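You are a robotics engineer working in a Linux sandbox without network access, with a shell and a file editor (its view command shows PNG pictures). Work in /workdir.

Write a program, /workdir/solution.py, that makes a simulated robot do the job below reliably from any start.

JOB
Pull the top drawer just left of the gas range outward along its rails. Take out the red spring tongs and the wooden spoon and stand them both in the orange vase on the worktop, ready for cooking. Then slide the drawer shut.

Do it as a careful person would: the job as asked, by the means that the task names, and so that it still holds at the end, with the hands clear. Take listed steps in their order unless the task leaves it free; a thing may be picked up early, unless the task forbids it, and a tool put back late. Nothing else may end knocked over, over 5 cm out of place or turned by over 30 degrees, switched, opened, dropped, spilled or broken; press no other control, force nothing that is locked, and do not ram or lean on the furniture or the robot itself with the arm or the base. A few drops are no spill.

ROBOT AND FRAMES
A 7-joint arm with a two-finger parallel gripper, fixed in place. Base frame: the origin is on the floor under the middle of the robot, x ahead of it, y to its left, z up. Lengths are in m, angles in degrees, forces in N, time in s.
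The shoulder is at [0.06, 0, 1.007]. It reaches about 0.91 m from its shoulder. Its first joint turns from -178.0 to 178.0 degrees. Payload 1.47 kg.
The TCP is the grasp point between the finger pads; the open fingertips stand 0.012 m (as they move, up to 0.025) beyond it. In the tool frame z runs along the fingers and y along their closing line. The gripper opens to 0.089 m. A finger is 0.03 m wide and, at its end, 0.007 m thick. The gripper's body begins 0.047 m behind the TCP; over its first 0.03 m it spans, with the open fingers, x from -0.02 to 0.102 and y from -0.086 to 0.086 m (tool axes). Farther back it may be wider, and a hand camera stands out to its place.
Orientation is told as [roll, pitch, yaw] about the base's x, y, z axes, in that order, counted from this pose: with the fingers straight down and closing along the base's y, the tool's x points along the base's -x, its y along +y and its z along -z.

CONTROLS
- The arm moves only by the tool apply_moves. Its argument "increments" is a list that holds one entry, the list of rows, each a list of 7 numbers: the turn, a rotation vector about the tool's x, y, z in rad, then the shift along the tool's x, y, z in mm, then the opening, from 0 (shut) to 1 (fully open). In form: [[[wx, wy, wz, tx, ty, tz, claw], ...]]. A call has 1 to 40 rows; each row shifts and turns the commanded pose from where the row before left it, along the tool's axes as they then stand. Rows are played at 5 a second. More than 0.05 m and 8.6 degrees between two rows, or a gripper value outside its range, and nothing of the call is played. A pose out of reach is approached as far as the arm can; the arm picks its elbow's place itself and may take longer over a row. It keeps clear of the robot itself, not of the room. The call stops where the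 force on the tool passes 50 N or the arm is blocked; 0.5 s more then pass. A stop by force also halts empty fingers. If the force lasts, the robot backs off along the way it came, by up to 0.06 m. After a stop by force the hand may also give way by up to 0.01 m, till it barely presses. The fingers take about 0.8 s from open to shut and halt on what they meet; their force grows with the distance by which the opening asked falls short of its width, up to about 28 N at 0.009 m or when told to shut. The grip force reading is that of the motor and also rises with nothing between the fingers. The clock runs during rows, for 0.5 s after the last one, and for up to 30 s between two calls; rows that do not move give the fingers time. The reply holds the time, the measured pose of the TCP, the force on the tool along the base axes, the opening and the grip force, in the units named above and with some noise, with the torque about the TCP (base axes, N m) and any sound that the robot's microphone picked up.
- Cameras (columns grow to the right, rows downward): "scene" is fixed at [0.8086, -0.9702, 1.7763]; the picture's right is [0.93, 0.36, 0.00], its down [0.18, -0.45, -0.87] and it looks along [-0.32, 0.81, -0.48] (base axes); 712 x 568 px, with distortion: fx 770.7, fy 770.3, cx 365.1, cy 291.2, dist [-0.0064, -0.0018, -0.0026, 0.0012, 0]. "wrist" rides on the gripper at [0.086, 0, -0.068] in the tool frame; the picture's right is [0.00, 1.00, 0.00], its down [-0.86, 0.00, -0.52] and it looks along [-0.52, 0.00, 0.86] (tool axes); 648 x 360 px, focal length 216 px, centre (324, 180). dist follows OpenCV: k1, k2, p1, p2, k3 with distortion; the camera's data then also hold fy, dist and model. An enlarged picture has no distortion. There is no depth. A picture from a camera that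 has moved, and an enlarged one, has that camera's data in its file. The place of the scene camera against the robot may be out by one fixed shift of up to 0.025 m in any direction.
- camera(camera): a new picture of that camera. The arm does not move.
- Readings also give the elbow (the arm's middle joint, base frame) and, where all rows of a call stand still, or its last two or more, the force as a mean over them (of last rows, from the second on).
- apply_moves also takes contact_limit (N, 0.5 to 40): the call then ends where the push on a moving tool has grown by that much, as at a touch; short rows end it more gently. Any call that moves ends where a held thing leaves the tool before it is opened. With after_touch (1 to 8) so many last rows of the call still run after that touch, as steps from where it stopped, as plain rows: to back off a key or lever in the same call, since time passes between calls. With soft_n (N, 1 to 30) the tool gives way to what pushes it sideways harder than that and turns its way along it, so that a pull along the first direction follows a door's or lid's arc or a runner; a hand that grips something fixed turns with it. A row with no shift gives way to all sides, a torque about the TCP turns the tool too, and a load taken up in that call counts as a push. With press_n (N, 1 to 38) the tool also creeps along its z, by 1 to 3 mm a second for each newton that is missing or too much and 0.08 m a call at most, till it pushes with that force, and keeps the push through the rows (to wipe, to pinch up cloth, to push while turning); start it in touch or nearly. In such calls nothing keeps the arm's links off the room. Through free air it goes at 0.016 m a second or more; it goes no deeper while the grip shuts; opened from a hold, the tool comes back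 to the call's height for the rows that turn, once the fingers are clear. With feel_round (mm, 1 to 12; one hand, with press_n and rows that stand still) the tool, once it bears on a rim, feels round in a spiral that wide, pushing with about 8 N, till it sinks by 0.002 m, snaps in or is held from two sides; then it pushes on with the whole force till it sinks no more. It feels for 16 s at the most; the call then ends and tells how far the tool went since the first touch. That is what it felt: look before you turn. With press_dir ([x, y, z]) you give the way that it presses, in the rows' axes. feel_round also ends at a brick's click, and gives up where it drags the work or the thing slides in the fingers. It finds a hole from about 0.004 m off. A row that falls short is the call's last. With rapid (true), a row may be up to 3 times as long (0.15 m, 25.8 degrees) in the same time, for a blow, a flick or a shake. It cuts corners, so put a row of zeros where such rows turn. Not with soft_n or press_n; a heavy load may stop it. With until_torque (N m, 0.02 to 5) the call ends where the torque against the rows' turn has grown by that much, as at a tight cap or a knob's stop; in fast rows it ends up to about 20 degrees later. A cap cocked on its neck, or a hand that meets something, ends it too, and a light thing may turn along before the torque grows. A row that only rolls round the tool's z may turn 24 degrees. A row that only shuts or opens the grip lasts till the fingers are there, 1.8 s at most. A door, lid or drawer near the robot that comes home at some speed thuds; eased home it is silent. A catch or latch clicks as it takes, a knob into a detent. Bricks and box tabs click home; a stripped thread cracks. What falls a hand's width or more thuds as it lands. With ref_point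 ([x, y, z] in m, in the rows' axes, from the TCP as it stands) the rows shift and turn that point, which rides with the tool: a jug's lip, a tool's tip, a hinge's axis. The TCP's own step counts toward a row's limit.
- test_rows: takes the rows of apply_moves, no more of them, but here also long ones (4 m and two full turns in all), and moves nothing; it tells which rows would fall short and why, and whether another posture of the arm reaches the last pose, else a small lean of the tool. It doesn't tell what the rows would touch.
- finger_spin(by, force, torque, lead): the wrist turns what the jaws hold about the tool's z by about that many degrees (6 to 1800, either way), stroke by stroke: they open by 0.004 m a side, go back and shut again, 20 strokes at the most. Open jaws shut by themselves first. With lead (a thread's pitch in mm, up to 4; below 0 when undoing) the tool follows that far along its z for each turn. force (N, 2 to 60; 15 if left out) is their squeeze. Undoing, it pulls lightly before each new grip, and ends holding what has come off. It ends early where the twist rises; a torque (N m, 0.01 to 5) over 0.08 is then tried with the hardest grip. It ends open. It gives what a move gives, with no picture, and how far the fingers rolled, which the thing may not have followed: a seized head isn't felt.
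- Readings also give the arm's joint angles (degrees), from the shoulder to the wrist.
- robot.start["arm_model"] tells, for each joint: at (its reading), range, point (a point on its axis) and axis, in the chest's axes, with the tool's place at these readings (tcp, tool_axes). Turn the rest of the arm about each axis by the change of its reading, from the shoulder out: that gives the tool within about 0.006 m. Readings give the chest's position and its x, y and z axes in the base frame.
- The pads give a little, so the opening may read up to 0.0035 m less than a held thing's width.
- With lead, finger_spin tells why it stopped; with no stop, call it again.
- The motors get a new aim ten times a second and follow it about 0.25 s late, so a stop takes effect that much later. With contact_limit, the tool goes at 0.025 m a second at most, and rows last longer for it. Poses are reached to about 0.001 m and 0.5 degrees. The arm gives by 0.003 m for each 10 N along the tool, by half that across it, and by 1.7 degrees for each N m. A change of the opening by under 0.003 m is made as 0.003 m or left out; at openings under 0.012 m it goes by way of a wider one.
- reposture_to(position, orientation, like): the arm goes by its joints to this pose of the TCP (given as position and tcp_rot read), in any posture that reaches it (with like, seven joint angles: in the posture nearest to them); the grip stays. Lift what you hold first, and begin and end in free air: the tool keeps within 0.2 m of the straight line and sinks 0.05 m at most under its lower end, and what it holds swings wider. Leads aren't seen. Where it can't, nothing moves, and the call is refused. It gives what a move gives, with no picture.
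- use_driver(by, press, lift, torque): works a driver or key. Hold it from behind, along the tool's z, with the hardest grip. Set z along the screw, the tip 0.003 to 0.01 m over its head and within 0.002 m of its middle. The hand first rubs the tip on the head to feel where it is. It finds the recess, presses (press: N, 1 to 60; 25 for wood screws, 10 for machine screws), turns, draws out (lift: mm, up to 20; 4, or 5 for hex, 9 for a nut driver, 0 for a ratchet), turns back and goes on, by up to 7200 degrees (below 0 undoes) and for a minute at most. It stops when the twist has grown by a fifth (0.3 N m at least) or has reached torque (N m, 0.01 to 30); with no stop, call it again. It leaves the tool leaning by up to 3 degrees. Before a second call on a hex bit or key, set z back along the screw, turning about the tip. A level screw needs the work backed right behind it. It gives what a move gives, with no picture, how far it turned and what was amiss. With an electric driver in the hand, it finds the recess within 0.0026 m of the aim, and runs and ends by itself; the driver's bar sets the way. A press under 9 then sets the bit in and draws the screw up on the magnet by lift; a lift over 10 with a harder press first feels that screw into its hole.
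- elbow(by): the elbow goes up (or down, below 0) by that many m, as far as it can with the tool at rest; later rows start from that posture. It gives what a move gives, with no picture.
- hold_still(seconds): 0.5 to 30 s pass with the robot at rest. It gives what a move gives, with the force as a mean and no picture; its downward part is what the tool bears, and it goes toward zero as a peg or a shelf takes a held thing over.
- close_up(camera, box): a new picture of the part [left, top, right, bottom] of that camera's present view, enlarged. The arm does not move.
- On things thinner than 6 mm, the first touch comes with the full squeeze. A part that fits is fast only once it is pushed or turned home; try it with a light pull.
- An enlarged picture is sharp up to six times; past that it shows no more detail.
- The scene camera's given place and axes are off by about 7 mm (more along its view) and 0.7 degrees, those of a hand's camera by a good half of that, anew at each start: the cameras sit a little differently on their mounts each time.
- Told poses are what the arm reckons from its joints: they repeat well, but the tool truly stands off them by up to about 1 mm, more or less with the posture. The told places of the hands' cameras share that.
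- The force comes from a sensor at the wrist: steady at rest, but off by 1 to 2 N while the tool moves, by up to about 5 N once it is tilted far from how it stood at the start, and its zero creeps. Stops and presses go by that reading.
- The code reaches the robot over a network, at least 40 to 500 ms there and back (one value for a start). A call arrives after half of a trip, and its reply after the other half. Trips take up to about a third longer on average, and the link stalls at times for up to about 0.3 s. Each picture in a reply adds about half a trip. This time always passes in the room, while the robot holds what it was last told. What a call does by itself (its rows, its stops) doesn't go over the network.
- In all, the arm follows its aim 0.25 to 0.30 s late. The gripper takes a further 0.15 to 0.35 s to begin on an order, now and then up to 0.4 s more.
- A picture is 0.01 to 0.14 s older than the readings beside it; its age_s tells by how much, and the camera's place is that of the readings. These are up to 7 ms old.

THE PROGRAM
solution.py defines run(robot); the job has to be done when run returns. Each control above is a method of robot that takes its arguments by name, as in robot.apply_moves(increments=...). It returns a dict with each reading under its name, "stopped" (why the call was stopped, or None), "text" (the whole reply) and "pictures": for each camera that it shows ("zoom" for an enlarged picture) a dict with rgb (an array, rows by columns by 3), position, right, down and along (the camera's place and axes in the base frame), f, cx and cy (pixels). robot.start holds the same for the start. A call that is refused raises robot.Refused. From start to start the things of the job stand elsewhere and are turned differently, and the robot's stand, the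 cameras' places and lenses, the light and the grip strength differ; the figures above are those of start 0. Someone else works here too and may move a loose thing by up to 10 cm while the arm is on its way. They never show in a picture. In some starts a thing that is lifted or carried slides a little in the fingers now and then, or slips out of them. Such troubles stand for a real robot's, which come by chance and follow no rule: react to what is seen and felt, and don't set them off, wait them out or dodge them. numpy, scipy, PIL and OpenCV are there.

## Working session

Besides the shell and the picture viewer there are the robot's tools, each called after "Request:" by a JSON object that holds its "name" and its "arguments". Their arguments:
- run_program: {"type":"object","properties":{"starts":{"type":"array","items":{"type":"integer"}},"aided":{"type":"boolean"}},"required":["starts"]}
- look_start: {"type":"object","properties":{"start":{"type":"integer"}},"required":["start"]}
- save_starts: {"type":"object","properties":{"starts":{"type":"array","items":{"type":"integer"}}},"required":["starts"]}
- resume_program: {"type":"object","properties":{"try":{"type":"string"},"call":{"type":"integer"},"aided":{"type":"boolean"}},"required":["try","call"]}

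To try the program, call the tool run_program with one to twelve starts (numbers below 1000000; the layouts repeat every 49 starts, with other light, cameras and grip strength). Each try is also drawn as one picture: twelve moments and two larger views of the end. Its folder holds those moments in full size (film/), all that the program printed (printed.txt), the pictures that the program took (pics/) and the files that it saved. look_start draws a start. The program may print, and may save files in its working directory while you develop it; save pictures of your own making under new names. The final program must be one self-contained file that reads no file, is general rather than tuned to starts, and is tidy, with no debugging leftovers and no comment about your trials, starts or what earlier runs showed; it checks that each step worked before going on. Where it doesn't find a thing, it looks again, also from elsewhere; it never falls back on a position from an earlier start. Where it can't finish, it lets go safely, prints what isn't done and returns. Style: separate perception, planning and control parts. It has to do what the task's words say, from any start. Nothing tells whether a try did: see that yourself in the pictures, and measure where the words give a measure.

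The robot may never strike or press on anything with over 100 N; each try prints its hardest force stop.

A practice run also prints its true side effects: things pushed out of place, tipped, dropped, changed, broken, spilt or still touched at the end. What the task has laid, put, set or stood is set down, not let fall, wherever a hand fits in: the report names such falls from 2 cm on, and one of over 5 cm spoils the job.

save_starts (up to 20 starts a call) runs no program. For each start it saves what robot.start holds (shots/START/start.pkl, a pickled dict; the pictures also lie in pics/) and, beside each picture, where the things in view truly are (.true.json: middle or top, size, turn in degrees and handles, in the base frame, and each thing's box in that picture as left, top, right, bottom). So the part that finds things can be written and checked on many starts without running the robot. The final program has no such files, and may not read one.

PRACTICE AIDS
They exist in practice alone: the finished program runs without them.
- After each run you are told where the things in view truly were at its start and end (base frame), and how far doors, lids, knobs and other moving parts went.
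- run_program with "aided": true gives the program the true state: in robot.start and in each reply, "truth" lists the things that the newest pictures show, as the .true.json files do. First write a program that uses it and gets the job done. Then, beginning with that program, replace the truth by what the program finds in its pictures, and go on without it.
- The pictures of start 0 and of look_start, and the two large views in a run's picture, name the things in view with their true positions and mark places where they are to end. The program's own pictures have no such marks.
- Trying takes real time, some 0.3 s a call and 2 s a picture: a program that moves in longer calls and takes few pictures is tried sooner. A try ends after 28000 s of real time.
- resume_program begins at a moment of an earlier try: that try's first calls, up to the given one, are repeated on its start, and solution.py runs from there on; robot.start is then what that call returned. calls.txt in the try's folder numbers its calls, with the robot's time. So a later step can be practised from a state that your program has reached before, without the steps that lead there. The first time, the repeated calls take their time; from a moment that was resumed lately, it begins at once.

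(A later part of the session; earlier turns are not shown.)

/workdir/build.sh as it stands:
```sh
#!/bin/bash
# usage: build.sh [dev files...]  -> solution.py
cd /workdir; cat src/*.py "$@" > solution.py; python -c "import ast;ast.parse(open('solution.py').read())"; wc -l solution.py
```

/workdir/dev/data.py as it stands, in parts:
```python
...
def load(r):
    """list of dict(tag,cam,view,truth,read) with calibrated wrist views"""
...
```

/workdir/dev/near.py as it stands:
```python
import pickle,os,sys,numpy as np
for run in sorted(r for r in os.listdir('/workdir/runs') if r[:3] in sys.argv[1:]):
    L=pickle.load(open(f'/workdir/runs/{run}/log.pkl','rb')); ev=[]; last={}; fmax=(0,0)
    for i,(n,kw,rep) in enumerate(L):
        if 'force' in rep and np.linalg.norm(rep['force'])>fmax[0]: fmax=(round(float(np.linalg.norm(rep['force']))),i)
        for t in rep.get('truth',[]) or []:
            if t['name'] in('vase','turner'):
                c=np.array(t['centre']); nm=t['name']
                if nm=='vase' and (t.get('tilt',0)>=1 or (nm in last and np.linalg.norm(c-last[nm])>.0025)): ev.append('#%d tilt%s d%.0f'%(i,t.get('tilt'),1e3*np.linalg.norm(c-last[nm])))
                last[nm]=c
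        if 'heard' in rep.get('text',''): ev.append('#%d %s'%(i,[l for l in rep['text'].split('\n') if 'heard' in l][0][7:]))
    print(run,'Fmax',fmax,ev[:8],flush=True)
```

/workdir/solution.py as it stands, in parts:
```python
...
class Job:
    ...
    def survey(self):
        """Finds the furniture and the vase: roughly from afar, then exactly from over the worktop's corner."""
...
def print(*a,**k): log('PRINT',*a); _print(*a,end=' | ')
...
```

```bash
cd /workdir; python3 dev/near.py 020; cat runs/020_start119/calls.log | tail -90 | cut -c1-220
```

```text
020_start108 Fmax (11, 27) ['#133 click']
020_start110 Fmax (14, 118) ['#119 click']
020_start114 Fmax (10, 25) ['#123 click']
020_start119 Fmax (10, 176) ['#15 tilt0 d77', '#177 click']
020_start120 Fmax (10, 113) ['#114 click']
020_start121 Fmax (12, 21) ['#131 click']
020_start123 Fmax (14, 173) ['#174 click']
020_start46354 Fmax (10, 101) ['#102 click']
020_start555905 Fmax (12, 127) ['#128 click']
020_start67 Fmax (13, 206) ['#207 click']
020_start73 Fmax (10, 22) ['#151 click']
020_start939906 Fmax (10, 142) ['#143 click']
  #118 apply t255  [0.6267, 0.3727, 1.1631] F [-0.1, 0.3, -0.4] T  w 0.0112 q [14, 32, 2, 95, -57, -61, -140]    
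  #119 apply t257  [0.6261, 0.3701, 1.1439] F [-0.4, 0.1, 0.5] T [-0.02, 0.09, -0.01] w 0.0112 q [14, 33, 2, 98, -55, -63, -144]  {'contact_limit': 3} STOP stopped in row 2: the force on the tool changed by as much as wa
  #120 apply t257  [0.622, 0.3708, 1.1469] F [-0.2, -0.1, -0.1] T  w 0.0112 q [14, 32, 2, 99, -55, -62, -144]    
  #121 apply t259  [0.6214, 0.3704, 1.1438] F [-0.3, 0.3, 0.7] T [-0.06, 0.03, -0.06] w 0.0112 q [14, 32, 2, 99, -55, -63, -144]  {'contact_limit': 3} STOP stopped in row 2: the force on the tool changed by as much as wa
> held_now
< held_now ('', 'foot moved', [-5, -2, -4], 'foot-vase', [-12, -26, 37], 'true handle in model', [88, 1, 0], 'true foot z', 0.947)
  #124 apply t264  [0.5769, 0.2916, 1.303] F [-0.2, -0.1, 0.0] T  w 0.0112 q [7, 14, 0, 98, -66, -63, -121]    
< try_to_stand False
> try_to_stand
  REFUSED reposture_to it found no way there; nothing moved [  18.    7.   -8.  123.  -41.  -79. -149.]
  #125 repos t270 cpu5 [0.5492, 0.2822, 1.2998] F [0.3, 0.2, -0.2] T  w 0.0112 q [8, 10, 1, 111, -54, -70, -135] dq5   
  #126 repos t271  [0.5288, 0.2544, 1.2907] F [-0.3, 0.0, 0.0] T  w 0.0112 q [16, 7, -6, 123, -42, -79, -149] dq2   
> track_vase
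< track_vase (np.float64(0.0), [-1, 2])
  #128 apply t273  [0.5806, 0.3286, 1.2917] F [-0.3, 0.5, 0.0] T  w 0.0112 q [20, 19, -2, 107, -36, -71, -151]    
> track_vase
< track_vase (np.float64(0.0), [-1, 2])
> held_now
< held_now ('', 'foot moved', [-2, -1, -4], 'foot-vase', [-12, -18, 195], 'true handle in model', [89, 1, 0], 'true foot z', 1.106)
> lower
  #131 apply t282  [0.6274, 0.3718, 1.1465] F [-1.2, 0.3, 0.9] T [0.07, 0.21, -0.01] w 0.0112 q [21, 30, -4, 103, -45, -63, -149]  {'contact_limit': 3} STOP stopped in row 12: the force on the tool changed by as much as 
  #132 apply t283  [0.6246, 0.3726, 1.149] F [-0.4, 0.1, -1.2] T  w 0.0112 q [22, 30, -4, 104, -45, -62, -150]    
  #133 apply t284  [0.6253, 0.3739, 1.1465] F [-0.4, 0.1, 0.0] T [-0.02, 0.08, -0.02] w 0.0112 q [21, 30, -4, 103, -45, -63, -149]  {'contact_limit': 3} STOP stopped in row 2: the force on the tool changed by as much as 
> held_now
< held_now ('', 'foot moved', [-6, 0, 7], 'foot-vase', [-1, -9, 43], 'true handle in model', [84, 0, 7], 'true foot z', 0.95)
  #136 apply t290  [0.5299, 0.2548, 1.2935] F [-0.4, -0.3, -0.5] T  w 0.0112 q [15, 8, -7, 120, -45, -79, -145]    
< try_to_stand False
> try_to_stand
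  #137 repos t297 cpu5 [0.6511, 0.1414, 1.3367] F [-0.5, -0.1, 0.0] T  w 0.0112 q [14, 3, -2, 119, -3, -51, -96] dq6   
  #138 repos t299  [0.6841, 0.0698, 1.2584] F [-0.2, 0.1, -0.7] T  w 0.0112 q [14, -2, 1, 118, 36, -22, -43] dq9   
  REFUSED reposture_to it found no way there; nothing moved [ 28.  -7.  -8. 116.  81.   5.   4.]
  #139 repos t300  [0.6718, 0.0965, 1.2131] F [-0.1, -0.6, -0.4] T  w 0.0112 q [22, -5, -4, 116, 64, -8, -24] dq4   
  #140 repos t301  [0.6473, 0.1601, 1.1952] F [0.1, -0.2, -0.8] T  w 0.0112 q [22, -7, -3, 116, 82, 6, 4] dq6   
  #141 repos t303  [0.5737, 0.2932, 1.3001] F [0.1, 0.0, -0.2] T  w 0.0112 q [29, -13, -5, 114, 123, 34, 54] dq3   
> track_vase
< track_vase (np.float64(0.001), [-1, 2])
  #143 apply t306  [0.6267, 0.3665, 1.2988] F [-0.2, 0.0, -0.2] T  w 0.0112 q [31, 3, -2, 97, 128, 30, 52]    
> track_vase
< track_vase (np.float64(0.0), [-1, 2])
> held_now
< held_now ('', 'foot moved', [-4, -2, -4], 'foot-vase', [-6, -22, 192], 'true handle in model', [88, 0, 1], 'true foot z', 1.103)
  #146 apply t308  [0.6282, 0.3656, 1.3029] F [0.0, 0.1, -0.3] T  w 0.0112 q [29, 4, -3, 98, 126, 40, 55]    
> track_vase
< track_vase (np.float64(0.0), [-1, 2])
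> held_now
< held_now ('', 'foot moved', [-7, -1, -4], 'foot-vase', [-2, -10, 200], 'true handle in model', [84, 1, 1], 'true foot z', 1.108)
> lower
  #149 apply t316  [0.6298, 0.3729, 1.1646] F [0.5, -0.4, 0.1] T [-0.07, -0.14, -0.04] w 0.0108 q [28, 9, -3, 109, 132, 49, 39]  {'contact_limit': 3} STOP stopped in row 10: the force on the tool changed by as much as wa
  #150 apply t317  [0.6336, 0.3713, 1.1677] F [0.0, 0.3, -0.4] T  w 0.0108 q [27, 10, -3, 108, 131, 49, 40]    
  #151 apply t319  [0.6332, 0.3683, 1.1449] F [0.8, 0.3, 0.3] T [0.06, -0.16, -0.02] w 0.0108 q [27, 11, -3, 111, 133, 52, 37]  {'contact_limit': 3} STOP stopped in row 2: the force on the tool changed by as much as was 
  #152 apply t321  [0.6366, 0.3705, 1.1484] F [-0.2, -0.2, -1.7] T  w 0.0108 q [27, 11, -3, 109, 132, 51, 38]    
  #153 apply t322  [0.6373, 0.3697, 1.1448] F [0.2, 0.5, 0.0] T [0.08, -0.04, -0.02] w 0.0108 q [26, 12, -3, 110, 132, 52, 38]  {'contact_limit': 3} STOP stopped in row 2: the force on the tool changed by as much as was 
  #154 apply t323  [0.6394, 0.3731, 1.1476] F [-0.3, -0.3, -1.6] T  w 0.0108 q [26, 12, -3, 108, 131, 51, 39]    
  #155 apply t324  [0.6388, 0.3732, 1.1451] F [-0.2, -0.3, 0.5] T [-0.05, 0.03, -0.01] w 0.0108 q [26, 12, -3, 109, 132, 52, 38]  {'contact_limit': 3} STOP stopped in row 2: the force on the tool changed by as much as wa
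> held_now
< held_now ('', 'foot moved', [-2, -3, 0], 'foot-vase', [13, -16, 37], 'true handle in model', [88, 2, 3], 'true foot z', 0.948)
  #158 apply t327  [0.6388, 0.3732, 1.145] F [-0.1, 0.2, 0.0] T  w 0.026 q [26, 12, -3, 109, 132, 52, 38]    
  #159 apply t328  [0.6363, 0.3707, 1.1452] F [-0.6, 0.1, -0.3] T  w 0.026 q [26, 12, -3, 110, 132, 52, 38]    
  #160 apply t330  [0.6361, 0.3705, 1.1445] F [-0.2, 0.1, 0.2] T  w 0.0888 q [26, 12, -3, 110, 132, 52, 38]    
  #161 apply t332  [0.5715, 0.28, 1.1666] F [-0.4, 0.1, 0.2] T  w 0.0888 q [21, -7, -6, 128, 124, 57, 42]    
< try_to_stand True
> check_vase
  #162 apply t333  [0.5711, 0.2807, 1.1675] F [0.0, 0.0, 0.0] T  w 0.0888 q [22, -7, -6, 128, 124, 57, 42]    
  #163 repos t335  [0.5825, 0.3456, 1.1618] F [-0.2, 0.2, -0.1] T  w 0.0888 q [30, -1, 8, 108, 125, 2, 20] dq4   
  #164 repos t337  [0.4767, 0.345, 1.2038] F [-0.2, 0.1, 0.1] T  w 0.0888 q [41, 5, 21, 89, 126, -53, -3] dq7   
> track_vase
< track_vase (np.float64(0.0), [-1, 2])
< check_vase [('ton', 'foot', [1, -25, 2], 'handle', [115, 4, -3], [0.923, 1.194]), ('woo', 'foot', [13, -17, 33], 'handle', [91, -1, -1], [0.941, 1.238])]
> slide_once
  #167 apply t346 cpu6 [0.4769, 0.3451, 1.2032] F [0.1, -0.1, 0.1] T  w 0.0356 q [41, 5, 21, 88, 126, -53, -3]    
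  #168 repos t348  [0.6592, 0.1985, 1.1886] F [-0.1, -0.1, 0.0] T  w 0.0356 q [25, 4, 7, 102, 104, -20, -13] dq4   
  #169 repos t349  [0.6956, 0.0159, 1.0889] F [0.5, -0.4, -0.4] T  w 0.0356 q [9, 3, -7, 115, 81, 14, -23] dq8   
  #170 repos t351  [0.5579, -0.1287, 0.9429] F [0.1, 0.1, -0.1] T  w 0.0356 q [-6, 2, -21, 128, 59, 48, -32] dq12   
  #171 repos t353  [0.3116, -0.1346, 0.8734] F [0.0, -0.1, -0.4] T  w 0.0356 q [-22, 1, -35, 141, 36, 81, -42] dq15   
  #172 repos t355  [0.2925, -0.0516, 0.8355] F [0.2, 0.2, -0.3] T  w 0.0356 q [-5, 6, -38, 145, 35, 81, -38] dq2   
  #173 apply t356  [0.2879, -0.0189, 0.8127] F [0.4, 0.0, -0.1] T  w 0.0356 q [-3, 6, -36, 150, 39, 76, -40]    
  #174 apply t358  [0.286, 0.0054, 0.7949] F [0.2, 0.1, 0.0] T [0.01, 0.02, 0.03] w 0.0356 q [-1, 8, -33, 154, 44, 72, -42]  {'contact_limit': 8}  
  #175 apply t359  [0.2863, 0.0062, 0.7957] F [1.4, 2.1, 2.2] T  w 0.012 q [-1, 8, -33, 153, 44, 72, -42]    
  #176 apply t364  [0.5385, 0.2587, 0.7954] F [-6.0, -5.4, 5.8] T  w 0.012 q [19, 33, -10, 113, 75, 64, -15]    
> press_home
  #177 apply t366  [0.5506, 0.2711, 0.7956] F [-0.3, -1.1, 2.9] T [0.0, 0.07, 0.04] w 0.012 q [20, 35, -9, 110, 76, 63, -14]  {'contact_limit': 10} STOP stopped in row 6: the force on the tool changed by as much as was a
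  #178 apply t368  [0.5508, 0.2712, 0.7953] F [0.1, -1.1, 2.8] T [0.04, 0.08, 0.01] w 0.012 q [20, 35, -9, 110, 76, 64, -14]  {'contact_limit': 16} STOP stopped in row 3: the force on the tool changed by as much as was a
  #179 apply t369  [0.5499, 0.2719, 0.7943] F [0.0, -0.1, -0.1] T  w 0.0356 q [20, 35, -9, 110, 76, 64, -14]    
  #180 apply t370  [0.5562, 0.2158, 0.8341] F [-0.2, 0.2, -0.3] T  w 0.0356 q [15, 30, -12, 111, 70, 70, -12]    
< slide_once goal 0.000 pull 0.000
> withdraw
  #181 repos t372  [0.5669, 0.2018, 0.8695] F [0.0, 0.1, -0.1] T  w 0.0356 q [12, 27, -11, 110, 68, 72, -6] dq1   
  #182 repos t374  [0.5047, 0.0174, 1.1915] F [0.1, 0.1, 0.0] T  w 0.0356 q [-22, -6, -1, 99, 49, 98, 62] dq11   
  #183 repos t377  [0.3204, 0.0031, 1.2753] F [0.0, -0.2, -0.3] T  w 0.0356 q [-83, -42, 32, 85, 28, 129, 140] dq2   
PRINT Done: the tongs and the spoon stand in the vase, and the drawer is shut.
```

View /workdir/runs/020_start119/film.png

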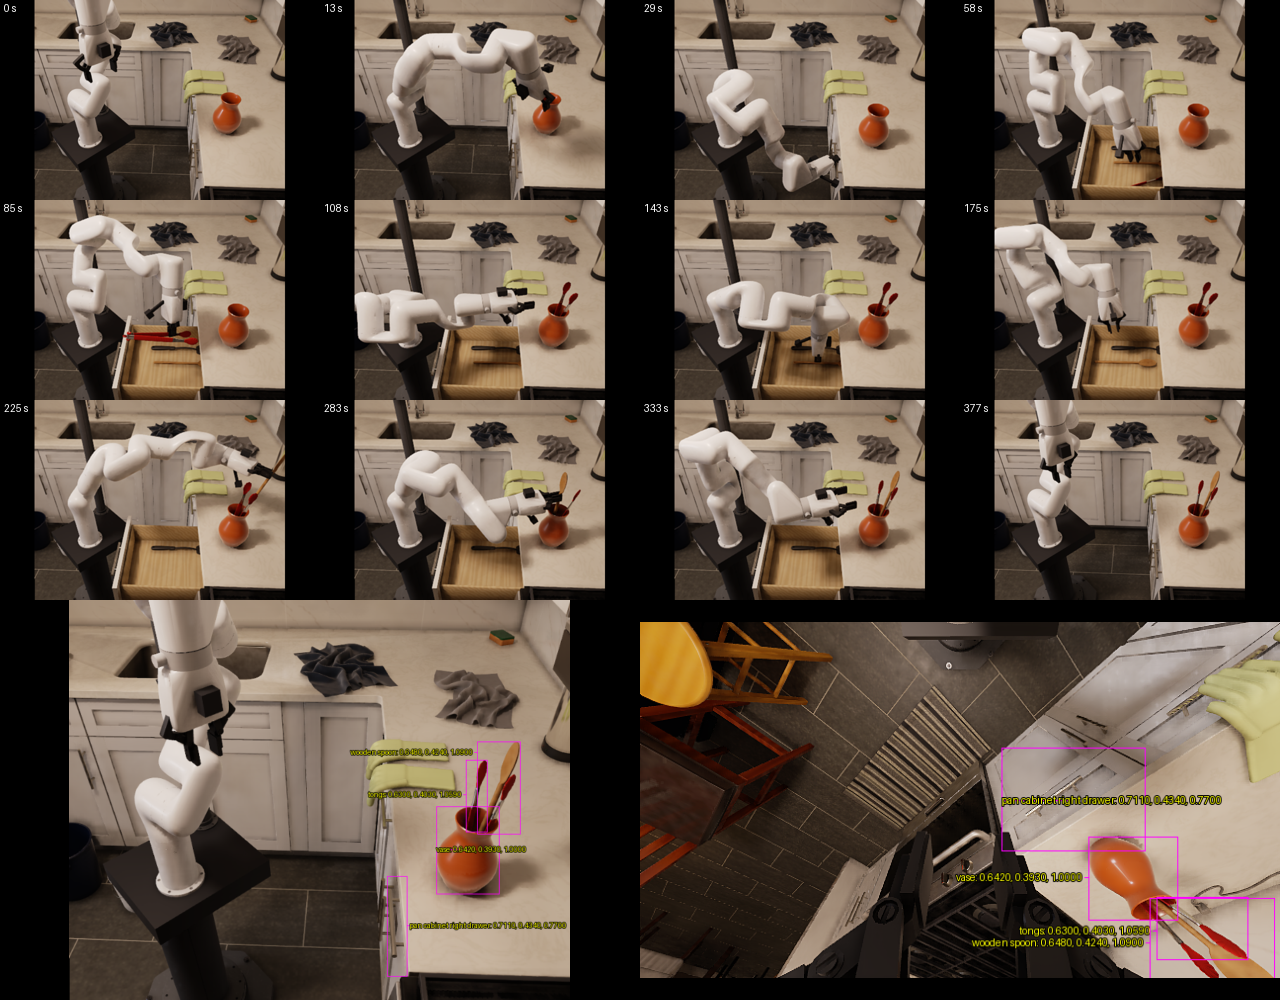

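```bash
cd /workdir && grep -n "" runs/020_start67/calls.log | sed -n 55,215p | cut -c1-200 | grep -v "track_vase\|repos" | head -120
```

```text
55:> aim
56:< aim [0, -1, 0]
57:  #50 apply t111  [0.3496, 0.315, 0.8026] F [0.2, -0.5, -0.2] T [0.06, 0.0, 0.01] w 0.0241 q [86, 16, -27, 132, -33, 46, -104]  {'contact_limit': 10}  
58:> aim
59:< aim [0, -1, 0]
60:  #52 apply t114  [0.3488, 0.3135, 0.766] F [-0.1, -0.1, -0.1] T [-0.01, -0.02, 0.01] w 0.0241 q [84, 21, -26, 132, -32, 41, -103]  {'contact_limit': 3} STOP stopped in row 4: the force on the tool
61:  #53 apply t115  [0.3489, 0.3139, 0.7661] F [-0.1, -0.2, -0.1] T  w 0.0241 q [84, 21, -26, 132, -32, 41, -103]    
62:  #54 apply t117  [0.3494, 0.3151, 0.7691] F [-1.1, -1.2, 6.2] T  w 0.0093 q [84, 21, -26, 132, -32, 41, -103]    
63:  #55 apply t119  [0.3498, 0.3148, 0.7688] F [0.2, 0.0, -0.2] T  w 0.0241 q [84, 21, -26, 132, -32, 41, -103]    
64:  #56 apply t122  [0.3482, 0.3154, 0.9027] F [-0.4, -0.2, -0.4] T  w 0.0241 q [85, 3, -24, 128, -33, 63, -109]    
65:< carry_out RAISES it is wedged under the fingers
66:PRINT The tongs: it is wedged under the fingers
69:  #58 apply t125  [0.3484, 0.3155, 0.9024] F [-0.2, -0.4, -0.6] T  w 0.0884 q [85, 3, -24, 128, -33, 63, -109]    
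70:> look_over
72:< look_over ('FOUND', ['floor', 'pull 0.252 true 0.252', 'woo [5, 0, -1] tilt0 at [-0.14, -0.02, 0.16, -0.02]', 'tur [0, -1, 3] tilt0 at [-0.15, 0.07, 0.17, 0.07]', 'ton [-1, -1, -4] tilt0 at [0.18
73:> carry_out ('tongs', 'stand L205 t20 c1 r0', 'cost 3.2 0.0')
74:  #61 apply t135 cpu5 [0.3179, 0.3747, 1.0017] F [0.2, 0.1, -0.3] T  w 0.0241 q [77, -4, -28, 116, 14, 69, -107]    
77:> aim
78:< aim [0, -1, 0]
79:  #65 apply t146  [0.3518, 0.3084, 0.7972] F [0.3, 0.0, -0.1] T [-0.01, 0.02, -0.01] w 0.0241 q [92, 7, -43, 148, -37, 16, -101]  {'contact_limit': 10}  
80:> aim
81:< aim [0, -1, 0]
82:  #67 apply t149  [0.3518, 0.3077, 0.7613] F [0.1, -0.2, 0.3] T [0.02, 0.02, 0.01] w 0.0241 q [88, 15, -40, 148, -34, 8, -101]  {'contact_limit': 3} STOP stopped in row 4: the force on the tool cha
83:  #68 apply t150  [0.352, 0.3076, 0.7613] F [0.1, -0.1, -0.2] T  w 0.0241 q [88, 15, -40, 148, -34, 8, -101]    
84:  #69 apply t152  [0.3519, 0.3076, 0.7622] F [-0.1, 0.2, -0.3] T  w 0.0041 q [88, 15, -40, 148, -34, 8, -101]    
85:> lift
86:  #70 apply t155  [0.3392, 0.3078, 0.8091] F [0.2, 0.3, -0.7] T [-0.04, 0.0, -0.01] w 0.0 q [90, 2, -41, 149, -32, 20, -106]  {'contact_limit': 10} STOP stopped in row 3: the held thing left the to
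87:  #71 hold_ t157  [0.3393, 0.3078, 0.809] F [0.2, 0.3, -0.6] T  w 0.0 q [90, 2, -41, 149, -32, 20, -106]    
88:  #72 apply t162  [0.1472, 0.3083, 1.1253] F [0.0, -0.1, -0.5] T  w 0.0 q [98, -30, -25, 116, 4, 93, -108]    
89:< lift RAISES stopped in row 3: the held thing left the tool; the commanded pose is now the measured one
90:< carry_out RAISES stopped in row 3: the held thing left the tool; the commanded pose is now the measured one
91:PRINT The tongs: stopped in row 3: the held thing left the tool; the commanded pose is now the measured one
94:  #74 apply t165  [0.1474, 0.3082, 1.1251] F [0.1, -0.2, -0.6] T  w 0.0884 q [98, -30, -26, 116, 4, 93, -108]    
95:> look_over
97:< look_over ('FOUND', ['floor', 'pull 0.252 true 0.252', 'woo [0, 1, -1] tilt0 at [-0.14, -0.02, 0.16, -0.02]', 'tur [0, -1, 3] tilt0 at [-0.15, 0.07, 0.17, 0.07]', 'ton [-2, -3, -2] tilt0 at [0.17
98:> carry_out ('tongs', 'stand L195 t20 c1 r12', 'cost 2.3 0.6')
99:  #77 apply t176 cpu7 [0.3174, 0.3749, 1.0017] F [0.3, -0.4, -0.5] T  w 0.0244 q [61, -4, -12, 116, 16, 69, -108]    
101:> aim
102:< aim [0, -1, 0]
103:  #80 apply t186  [0.3564, 0.3078, 0.8004] F [0.2, -0.1, -0.1] T [0.0, 0.01, 0.0] w 0.0244 q [94, 11, -41, 140, -32, 31, -105]  {'contact_limit': 10}  
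104:> aim
105:< aim [0, -2, 0]
106:  #82 apply t189  [0.3555, 0.3055, 0.764] F [-0.1, -0.5, 1.3] T [0.02, -0.02, 0.02] w 0.0244 q [94, 18, -41, 141, -28, 23, -106]  {'contact_limit': 3} STOP stopped in row 4: the force on the tool 
107:  #83 apply t190  [0.3554, 0.3059, 0.764] F [0.0, -0.6, 0.6] T  w 0.0244 q [94, 18, -41, 141, -28, 23, -106]    
108:  #84 apply t192  [0.3557, 0.3078, 0.7681] F [-1.6, -1.2, 7.3] T  w 0.0061 q [94, 17, -41, 142, -28, 23, -106]    
109:  #85 apply t195  [0.3564, 0.3083, 0.7723] F [-0.1, 0.0, -0.2] T  w 0.0241 q [93, 16, -41, 142, -28, 22, -107]    
110:  #86 apply t199  [0.307, 0.3099, 0.8954] F [0.0, -0.2, -0.1] T  w 0.0241 q [101, -9, -37, 139, -37, 56, -98]    
111:< carry_out RAISES it is wedged under the fingers
112:PRINT The tongs: it is wedged under the fingers
115:  #88 apply t201  [0.3073, 0.3098, 0.8951] F [0.0, -0.2, -0.1] T  w 0.0887 q [101, -9, -37, 139, -37, 56, -99]    
116:> look_over
118:< look_over ('FOUND', ['floor', 'pull 0.252 true 0.252', 'woo [6, 0, 0] tilt0 at [-0.14, -0.02, 0.16, -0.02]', 'tur [-1, -2, 4] tilt0 at [-0.15, 0.07, 0.17, 0.07]', 'ton [-3, -1, -2] tilt0 at [0.1
119:> carry_out ('tongs', 'stand L195 t20 c1 r24', 'cost 2.3 0.7')
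120:  #91 apply t217 cpu11 [0.2965, 0.3242, 0.9946] F [0.5, 0.0, -0.3] T  w 0.0241 q [91, -33, -41, 142, -4, 48, -68]    
122:> aim
123:< aim [0, -1, 0]
124:  #94 apply t226  [0.3547, 0.3116, 0.8025] F [0.2, -0.3, -0.3] T [0.01, 0.0, 0.02] w 0.0241 q [81, 16, -22, 131, -34, 47, -103]  {'contact_limit': 10}  
125:> aim
126:< aim [0, -1, 0]
127:  #96 apply t230  [0.3555, 0.3107, 0.7657] F [0.3, -0.4, 1.6] T [-0.02, -0.01, 0.0] w 0.0235 q [79, 21, -21, 131, -34, 42, -101]  {'contact_limit': 3} STOP stopped in row 4: the force on the tool 
128:  #97 apply t231  [0.3554, 0.3109, 0.7659] F [0.2, 0.0, 0.4] T  w 0.0235 q [79, 21, -21, 131, -34, 42, -101]    
129:  #98 apply t233  [0.3557, 0.3121, 0.7689] F [-0.8, -1.3, 6.7] T  w 0.0096 q [79, 20, -21, 131, -34, 42, -102]    
130:  #99 apply t235  [0.3564, 0.3125, 0.7693] F [0.2, -0.3, -0.2] T  w 0.0241 q [79, 20, -21, 131, -34, 42, -102]    
131:  #100 apply t238  [0.3072, 0.3121, 0.9017] F [0.4, -0.2, -0.5] T  w 0.0241 q [83, 0, -16, 131, -32, 66, -104]    
132:< carry_out RAISES it is wedged under the fingers
133:PRINT The tongs: it is wedged under the fingers
136:  #102 apply t241  [0.3072, 0.3119, 0.9017] F [0.6, -0.2, -0.5] T  w 0.0887 q [83, 0, -16, 131, -32, 66, -104]    
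137:> look_over
139:< look_over ('FOUND', ['floor', 'pull 0.252 true 0.252', 'woo [-1, 1, -2] tilt0 at [-0.14, -0.02, 0.16, -0.02]', 'tur [-1, -2, 3] tilt0 at [-0.15, 0.07, 0.17, 0.07]', 'ton [-2, -2, -3] tilt0 at [0
140:> carry_out ('tongs', 'stand L205 t20 c1 r12', 'cost 1.9 0.0')
141:  #105 apply t254 cpu8 [0.3176, 0.3747, 1.0016] F [0.4, -0.1, -0.4] T  w 0.0244 q [73, -4, -24, 117, 14, 68, -107]    
143:> aim
144:< aim [0, -1, 0]
145:  #108 apply t263  [0.3456, 0.3076, 0.8006] F [0.4, -0.1, 0.0] T [0.0, 0.05, 0.0] w 0.0244 q [98, 10, -43, 142, -32, 31, -104]  {'contact_limit': 10}  
146:> aim
147:< aim [0, -2, 0]
148:  #110 apply t267  [0.3459, 0.3052, 0.7642] F [0.3, -1.2, 1.4] T [0.01, 0.02, 0.02] w 0.0241 q [97, 18, -43, 142, -28, 24, -104]  {'contact_limit': 3} STOP stopped in row 4: the force on the tool 
149:  #111 apply t268  [0.3459, 0.3056, 0.7643] F [0.1, -0.9, 0.8] T  w 0.0241 q [97, 18, -43, 142, -28, 24, -104]    
150:  #112 apply t270  [0.3462, 0.3077, 0.7687] F [-1.0, -0.4, 6.8] T  w 0.0061 q [97, 17, -43, 142, -28, 24, -104]    
151:  #113 apply t272  [0.3462, 0.3077, 0.7686] F [0.2, 0.1, -0.4] T  w 0.0241 q [97, 17, -43, 142, -28, 24, -104]    
152:  #114 apply t275  [0.3448, 0.3078, 0.8995] F [0.3, 0.1, -0.2] T  w 0.0241 q [100, -7, -42, 136, -36, 53, -104]    
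153:< carry_out RAISES it is wedged under the fingers
154:PRINT The tongs: it is wedged under the fingers
157:  #116 apply t278  [0.3449, 0.3079, 0.8992] F [0.4, 0.2, -0.3] T  w 0.0887 q [100, -7, -42, 136, -36, 53, -104]    
158:> look_over
160:< look_over ('FOUND', ['floor', 'pull 0.252 true 0.252', 'woo [-2, 1, -2] tilt0 at [-0.14, -0.02, 0.16, -0.02]', 'tur [-2, -1, 3] tilt0 at [-0.15, 0.07, 0.17, 0.07]', 'ton [-1, -1, -4] tilt0 at [0
161:> carry_out ('tongs', 'stand L195 t20 c1 r0', 'cost 4.1 0.5')
162:  #119 apply t294 cpu12 [0.3174, 0.3753, 1.0019] F [0.5, 0.0, 0.1] T  w 0.0244 q [89, -5, -40, 116, 13, 68, -106]    
164:> aim
165:< aim [0, -1, 0]
166:  #122 apply t304  [0.3576, 0.3048, 0.7965] F [0.5, -0.2, -0.3] T [0.02, 0.06, 0.0] w 0.0244 q [92, 7, -44, 148, -37, 15, -101]  {'contact_limit': 10}  
167:> aim
168:< aim [0, -1, 0]
169:  #124 apply t308  [0.3567, 0.3053, 0.7613] F [0.4, 0.0, 0.2] T [-0.02, 0.09, 0.0] w 0.0244 q [91, 16, -43, 148, -30, 7, -104]  {'contact_limit': 3} STOP stopped in row 4: the force on the tool ch
170:  #125 apply t309  [0.3567, 0.3052, 0.7613] F [0.7, 0.0, -0.1] T  w 0.0244 q [91, 16, -43, 148, -30, 7, -104]    
171:  #126 apply t310  [0.3559, 0.3055, 0.7622] F [0.1, -0.6, -0.1] T  w 0.0041 q [91, 16, -43, 148, -30, 7, -104]    
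172:> lift
173:  #127 apply t330  [0.077, 0.3081, 1.1186] F [0.7, -0.5, -1.3] T [0.03, 0.14, -0.01] w 0.0041 q [100, -33, -18, 122, 7, 90, -98]  {'contact_limit': 10}  
174:> try_to_stand
179:  #131 apply t337  [0.6315, 0.3383, 1.311] F [0.5, 0.1, -1.8] T  w 0.0041 q [7, 1, 23, 98, -18, 12, 12]    
182:> held_now
183:< held_now ('', 'foot moved', [2, -4, 9], 'foot-vase', [6, 8, 195], 'true handle in model', [116, -2, -3], 'true foot z', 1.121)
184:  #134 apply t341  [0.6303, 0.339, 1.3117] F [0.6, 0.3, -1.6] T  w 0.0041 q [7, 1, 24, 96, -18, 16, 11]    
187:> held_now
188:< held_now ('', 'foot moved', [2, -4, 9], 'foot-vase', [0, 0, 196], 'true handle in model', [116, -2, -3], 'true foot z', 1.122)
189:> lower
190:  #137 apply t352  [0.6398, 0.344, 1.1195] F [0.5, 0.5, 0.0] T [0.06, -0.04, 0.02] w 0.0041 q [13, 8, 14, 110, -48, 2, 38]  {'contact_limit': 3} STOP stopped in row 13: the force on the tool chang
191:> held_now
192:< held_now ('', 'foot moved', [-4, -5, -9], 'foot-vase', [-31, -15, 6], 'true handle in model', [117, -2, -12], 'true foot z', 0.928)
193:  #140 apply t356  [0.6407, 0.3437, 1.1198] F [0.6, 0.5, -0.3] T  w 0.0241 q [13, 8, 14, 110, -48, 2, 38]    
194:  #141 apply t359  [0.5386, 0.2893, 1.144] F [0.8, 0.5, -0.5] T  w 0.0241 q [24, -16, 4, 134, -28, 1, 22]    
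195:< try_to_stand True
196:> check_vase
197:  #142 apply t361  [0.5388, 0.2895, 1.144] F [0.7, 0.4, -0.5] T  w 0.0887 q [24, -16, 4, 134, -28, 1, 22]    
201:< check_vase [('ton', 'foot', [-15, -10, 2], 'handle', [117, 1, 2], [0.927, 1.198])]
204:  #147 apply t370  [0.5054, 0.201, 1.1354] F [0.9, 0.3, -0.5] T  w 0.0887 q [91, -51, -57, 157, 16, -33, -89]    
205:> look_over
208:< look_over ('FOUND', ['floor', 'pull 0.253 true 0.252', 'tur [-1, -2, 3] tilt0 at [-0.15, 0.07, 0.17, 0.07]', 'woo [-1, 1, -2] tilt0 at [-0.14, -0.02, 0.16, -0.02]'])
209:> carry_out ('wooden spoon', 'lay L115 t-20 c-1 r0', 'cost 2.0 0.7')
210:  #151 apply t386 cpu10 [0.2698, 0.3184, 0.9399] F [0.8, 0.2, -0.2] T  w 0.0255 q [108, -54, -59, 157, -55, 40, 0]    
```

```bash
cd /workdir && grep -n "wedge\|WEDGE" -n src/*.py; sed -n '/def take/,/def lift_out/p' src/70_job.py | head -120
```

```text
src/70_job.py:290:            self.insist(not grip.firm or hand.pose.p[2] < level + 0.003, "it is wedged under the fingers")
    def take(self, thing, move):
        """Goes down to the utensil till the fingertips touch what it lies on, and closes the jaws."""
        hand, grip, way = self.hand, move.grip, move.pick.way_in
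        hand.set_width(grip.opening)
        self.go_to(move.pick.first)
        self.insist(self.motion.can_follow(hand.q, way + move.pick.way_out, hand_shape(grip.opening)),
                    "the arm cannot follow the way")
        self.aim(thing, grip)
        above = sum(pose.p[2] > way[-1].p[2] + 0.03 for pose in way)
        try:
            self.insist(hand.glide(way[:above], contact_limit=10))
            aside = self.aim(thing, grip)
            down = [pose.shifted(aside) for pose in way[above - 1:]]
            hand.glide([*down, down[-1].shifted(-0.005 * UP)], contact_limit=3)
            self.insist(hand.pose.p[2] < down[-1].p[2] + 0.005, "the fingers met something on their way down")
            hand.shift(0.0006 * UP)
            level = hand.pose.p[2]
            hand.set_width(0)
            self.check_hold(grip)
            self.insist(not grip.firm or hand.pose.p[2] < level + 0.003, "it is wedged under the fingers")
        except Mishap:
            hand.set_width(grip.opening)
            self.finish_way(way[::-1])
            raise
        del self.kitchen.lying[thing.kind.name]

    def aim(self, thing, grip):
        """Checks that the utensil still lies where it was seen, and tells the shift that centres the jaws on it."""
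        view, tongs = self.cameras.wrist(), self.kitchen.lying.get(TONGS.name)
        view.cover_kitchen(self.kitchen)
        if tongs and thing.kind is not TONGS:
            view.cover_tongs(tongs.pose)
        place = np.array([np.clip(grip.tool.p[0], 0, thing.kind.length), 0, 0])
        sighting = fit_lying(Matcher(thing.kind, [view]), thing, 0.008, place[0])
        if sighting.shown < 16:
            return np.zeros(3)
        along, across, _ = thing.pose.to_local(sighting.pose.to_base(place)) - place
        turned = np.linalg.norm(turn_between(thing.pose.R, sighting.pose.R))
        self.insist(sighting.sure and abs(along) < 0.018 and abs(across) < 0.008 and turned < 0.07,
                    "it does not lie where it was seen")
        aside = across * thing.pose.R[:, 1]
        return aside if grip_gap(self.motion, Thing(thing.kind, thing.pose.shifted(aside)), grip) > 0.002 else aside / 3

    def check_hold(self, grip):
        self.insist(0.4 * grip.width < self.hand.width < 1.3 * grip.width + 0.004, "it is not between the fingers")

    def let_go(self, grip, laid, way_out):
        self.hand.set_width(grip.opening)
        self.finish_way(way_out)
        self.kitchen.lying[laid.kind.name] = laid

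    def drag(self, move):
        self.hand.glide([pose.shifted(0.002 * UP) for pose in move.pick.way_out[1:]], contact_limit=8)
        self.let_go(move.grip, move.laid, move.pick.way_out + move.put.way_out)

    def lift(self, thing, move):
        """Lifts the utensil into free air; if it is caught on the way, puts it back."""
        hand, way = self.hand, move.pick.way_out
        if hand.glide(way[1:], contact_limit=10):
            return self.check_hold(move.grip)
        reason = hand.stopped
        hand.rest(0.5)
        if hand.holding:
            hand.glide(self.rest_of(way[::-1]), contact_limit=6)
            self.let_go(move.grip, thing, move.pick.way_in[::-1])
        else:
            self.finish_way(way)
        raise Mishap(reason)

    def carry(self, move):
        self.insist(self.hand.swing([self.hand.q, *move.carry[1:]]))
        self.insist(self.hand.holding, "it is not between the fingers")

    def lay(self, move):
        hand, way = self.hand, move.put.way_in
        self.carry(move)
        self.insist(self.motion.can_follow(hand.q, way, hand_shape(move.grip.width)), "the arm cannot follow the way")
        if hand.glide(way[:-2], step=0.02):
            hand.glide([*way[-2:], way[-1].shifted(-0.008 * UP)], contact_limit=5)
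        if hand.holding and hand.pose.p[2] > way[-1].p[2] + 0.015:
            self.finish_way(way[::-1])
            raise Mishap("something is in the way of laying it down")
        self.let_go(move.grip, move.laid, move.put.way_out)

    def held_now(self, kind, grip, scene):
        """The grip with the utensil's pose in it as the cameras show that."""
        tool, views = self.hand.pose, [scene, self.cameras.wrist()]
        for view in views:
            view.cover_kitchen(self.kitchen)
        sighting = fit_held(views, kind, tool, grip.held)
        if not sighting.sure:
            return grip
        held = tool.inverse().carry(sighting.pose)
        return grip._replace(held=held, tool=held.inverse())

    def set_aside(self, thing, grip):
        """Lays a utensil that is still in the hand on the worktop or, failing that, on whatever is under it."""
        for _ in range(3):
            seen = self.held_now(thing.kind, grip, self.cameras.scene(self.kitchen.vase))
            move = lay_held(self.motion, self.hand.q, thing, seen) or lay_held(self.motion, self.hand.q, thing, grip)
            try:
                self.insist(move, "there is no place to lay it")
                return self.lay(move)
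            except Mishap as mishap:
                print(f"The {thing.kind.name}: {mishap}")
                if not self.hand.holding:
                    return
        self.hand.shift(-0.5 * UP, contact_limit=4)
        self.hand.set_width(grip.opening)
        self.hand.glide([self.hand.pose.backed(0.08)], contact_limit=8)

    def stand(self, kind, move):
        """Stands the held utensil in the vase, planning anew after each try that does not reach its floor."""
        gripped, self.kitchen.snags = move.grip, np.zeros((0, 4))
        for attempt in range(6):
            grip, done = self.try_to_stand(kind, move, gripped, 0.016 if attempt < 3 else 0.035)
            if done:
                return
            move = stand_held(self.motion, self.hand.q, kind, grip)
            self.insist(move, "it cannot be stood in the vase as it is held")
```

```bash
cd /workdir && cp -r src /tmp/src020 && ./build.sh && cp solution.py dev/sol020.py && python3 - <<'E'
import json
d=json.load(open('dev/survey.json'))
for k in d:
    if int(k)%49 in (13,44,18,37,14,41,26): print(k,d[k])
E
ls runs | grep -E "start(44|13)$"; cat dev/plan_all.py | head -60; grep -n "^def \|^class " src/5*.py src/4*.py
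```

```text
2551 solution.py
44 {'pull': 0.2028, 'tongs': [0.247, -0.143, 167], 'wooden spoon': [0.258, 0.01, 1], 'turner': [0.233, 0.11, 0]}
13 {'pull': 0.1569, 'tongs': [0.361, -0.075, 0], 'wooden spoon': [0.355, 0.02, 0], 'turner': [0.355, 0.11, 0]}
14 {'pull': 0.2568, 'tongs': [0.301, -0.085, 172], 'wooden spoon': [0.289, 0.02, 0], 'turner': [0.289, 0.11, 0]}
18 {'pull': 0.2599, 'tongs': [0.278, -0.087, 179], 'wooden spoon': [0.262, -0.021, 0], 'turner': [0.262, 0.069, 0]}
26 {'pull': 0.2488, 'tongs': [0.293, -0.074, 13], 'wooden spoon': [0.351, 0.02, 0], 'turner': [0.351, 0.11, 0]}
41 {'pull': 0.2495, 'tongs': [0.236, -0.118, 177], 'wooden spoon': [0.262, -0.02, 0], 'turner': [0.262, 0.07, 0]}
37 {'pull': 0.2401, 'tongs': [0.324, -0.066, -2], 'wooden spoon': [0.338, 0.021, 0], 'turner': [0.338, 0.111, 0]}
008_start44
009_start13
exec(open('/workdir/dev/cases.py').read())
for s in map(int,sys.argv[1:]):
    k,m,T,q,d=case(s); out=[]; 
    for kind in (TONGS,SPOON):
        t0=time.time(); P=UtensilPlanner(m,kind); th=T[kind.name]; msg=[]
        for _ in range(5):
            mv=P.next_move(q,th)
            if not mv: P.widen(); msg.append("(wide)"); mv=P.next_move(q,th)
            if not mv: msg.append("NONE"); break
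            msg.append(('stand' if not mv.laid else 'lay' if mv.carry else 'drag')+' '+gdesc(mv.grip)+' %.1f/%.1f'%(mv.pick.cost,mv.put.cost)); q=mv.put.last
            if not mv.laid:
                p=mv.put.way_in[-1].carry(mv.grip.held); k.standing[kind.name]=Thing(kind,p)
                w=k.vase+np.arange(.03,.3,.04)[:,None]*UP; msg.append('hid%.1f'%m.hidden_share(mv.put.postures[HOVER_STEP][None],hand_shape(.01),w)[0]); break
            th=mv.laid; k.lying[kind.name]=th
        out.append('%s %.0fs: '%(kind.name[0],time.time()-t0)+', '.join(msg))
        del k.lying[kind.name]
    print(s,' | '.join(out),flush=True)
src/40_motion.py:9:class Visit(NamedTuple):
src/40_motion.py:25:class Motion:
src/42_views.py:1:def backed_share(kitchen, tool, width):
src/42_views.py:9:def plan_view(motion, now, eyes, points, width, backdrop):
src/42_views.py:41:def finger_lookouts():
src/42_views.py:47:def corner_lookouts(kitchen):
src/42_views.py:56:def drawer_lookouts(kitchen):
src/42_views.py:66:def worktop_lookouts(kitchen, expected):
src/42_views.py:74:def vase_lookouts(kitchen, shoulder):
src/45_drawer_plans.py:9:class Slide(NamedTuple):
src/45_drawer_plans.py:17:def widest_pull(kitchen, spare):
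src/45_drawer_plans.py:28:def bar_grips(kitchen):
src/45_drawer_plans.py:39:def front_grips(kitchen):
src/45_drawer_plans.py:46:def plan_slide(motion, now, grips, opening, goal, touched):
src/45_drawer_plans.py:76:def next_slide(motion, now, goal, failed):
src/47_utensil_plans.py:12:class Grip(NamedTuple):
src/47_utensil_plans.py:25:class Move(NamedTuple):
src/47_utensil_plans.py:37:def holds(kind, place):
src/47_utensil_plans.py:51:def utensil_grips(kind, places, tilts=(0, 10, 20, 30, 42), rolls=(0, 12, 24)):
src/47_utensil_plans.py:72:def way_up(motion, thing, tool, shape, loaded):
src/47_utensil_plans.py:109:def grip_gap(motion, thing, grip):
src/47_utensil_plans.py:123:def ground_visits(motion, thing, grip, taking):
src/47_utensil_plans.py:139:def standing_ways(facing, slant, rooms):
src/47_utensil_plans.py:157:def crowding(kitchen, p, R):
src/47_utensil_plans.py:178:def rooms_in_vase(kitchen, kind, facing, slant):
src/47_utensil_plans.py:198:def vase_rooms(motion, kind):
src/47_utensil_plans.py:211:def vase_visits(motion, kind, grip, rooms):
src/47_utensil_plans.py:243:def room_to_open(motion, way):
src/47_utensil_plans.py:250:def exposure(motion, way, kind, grip):
src/47_utensil_plans.py:260:def best_move(motion, now, kind, choices, laid=None):
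src/47_utensil_plans.py:278:def lying_gap(kitchen, thing):
src/47_utensil_plans.py:283:def places_in_front(kitchen, thing):
src/47_utensil_plans.py:299:def places_on_worktop(motion, thing):
src/47_utensil_plans.py:315:def slides_freely(kitchen, thing, poses):
src/47_utensil_plans.py:321:def drag_places(motion, thing):
src/47_utensil_plans.py:329:def drag_move(motion, now, thing, grip, laid):
src/47_utensil_plans.py:351:class UtensilPlanner:
src/47_utensil_plans.py:445:def stand_held(motion, now, kind, grip):
src/47_utensil_plans.py:452:def lay_held(motion, now, thing, grip):grep: src/5*.py: No such file or directory
```

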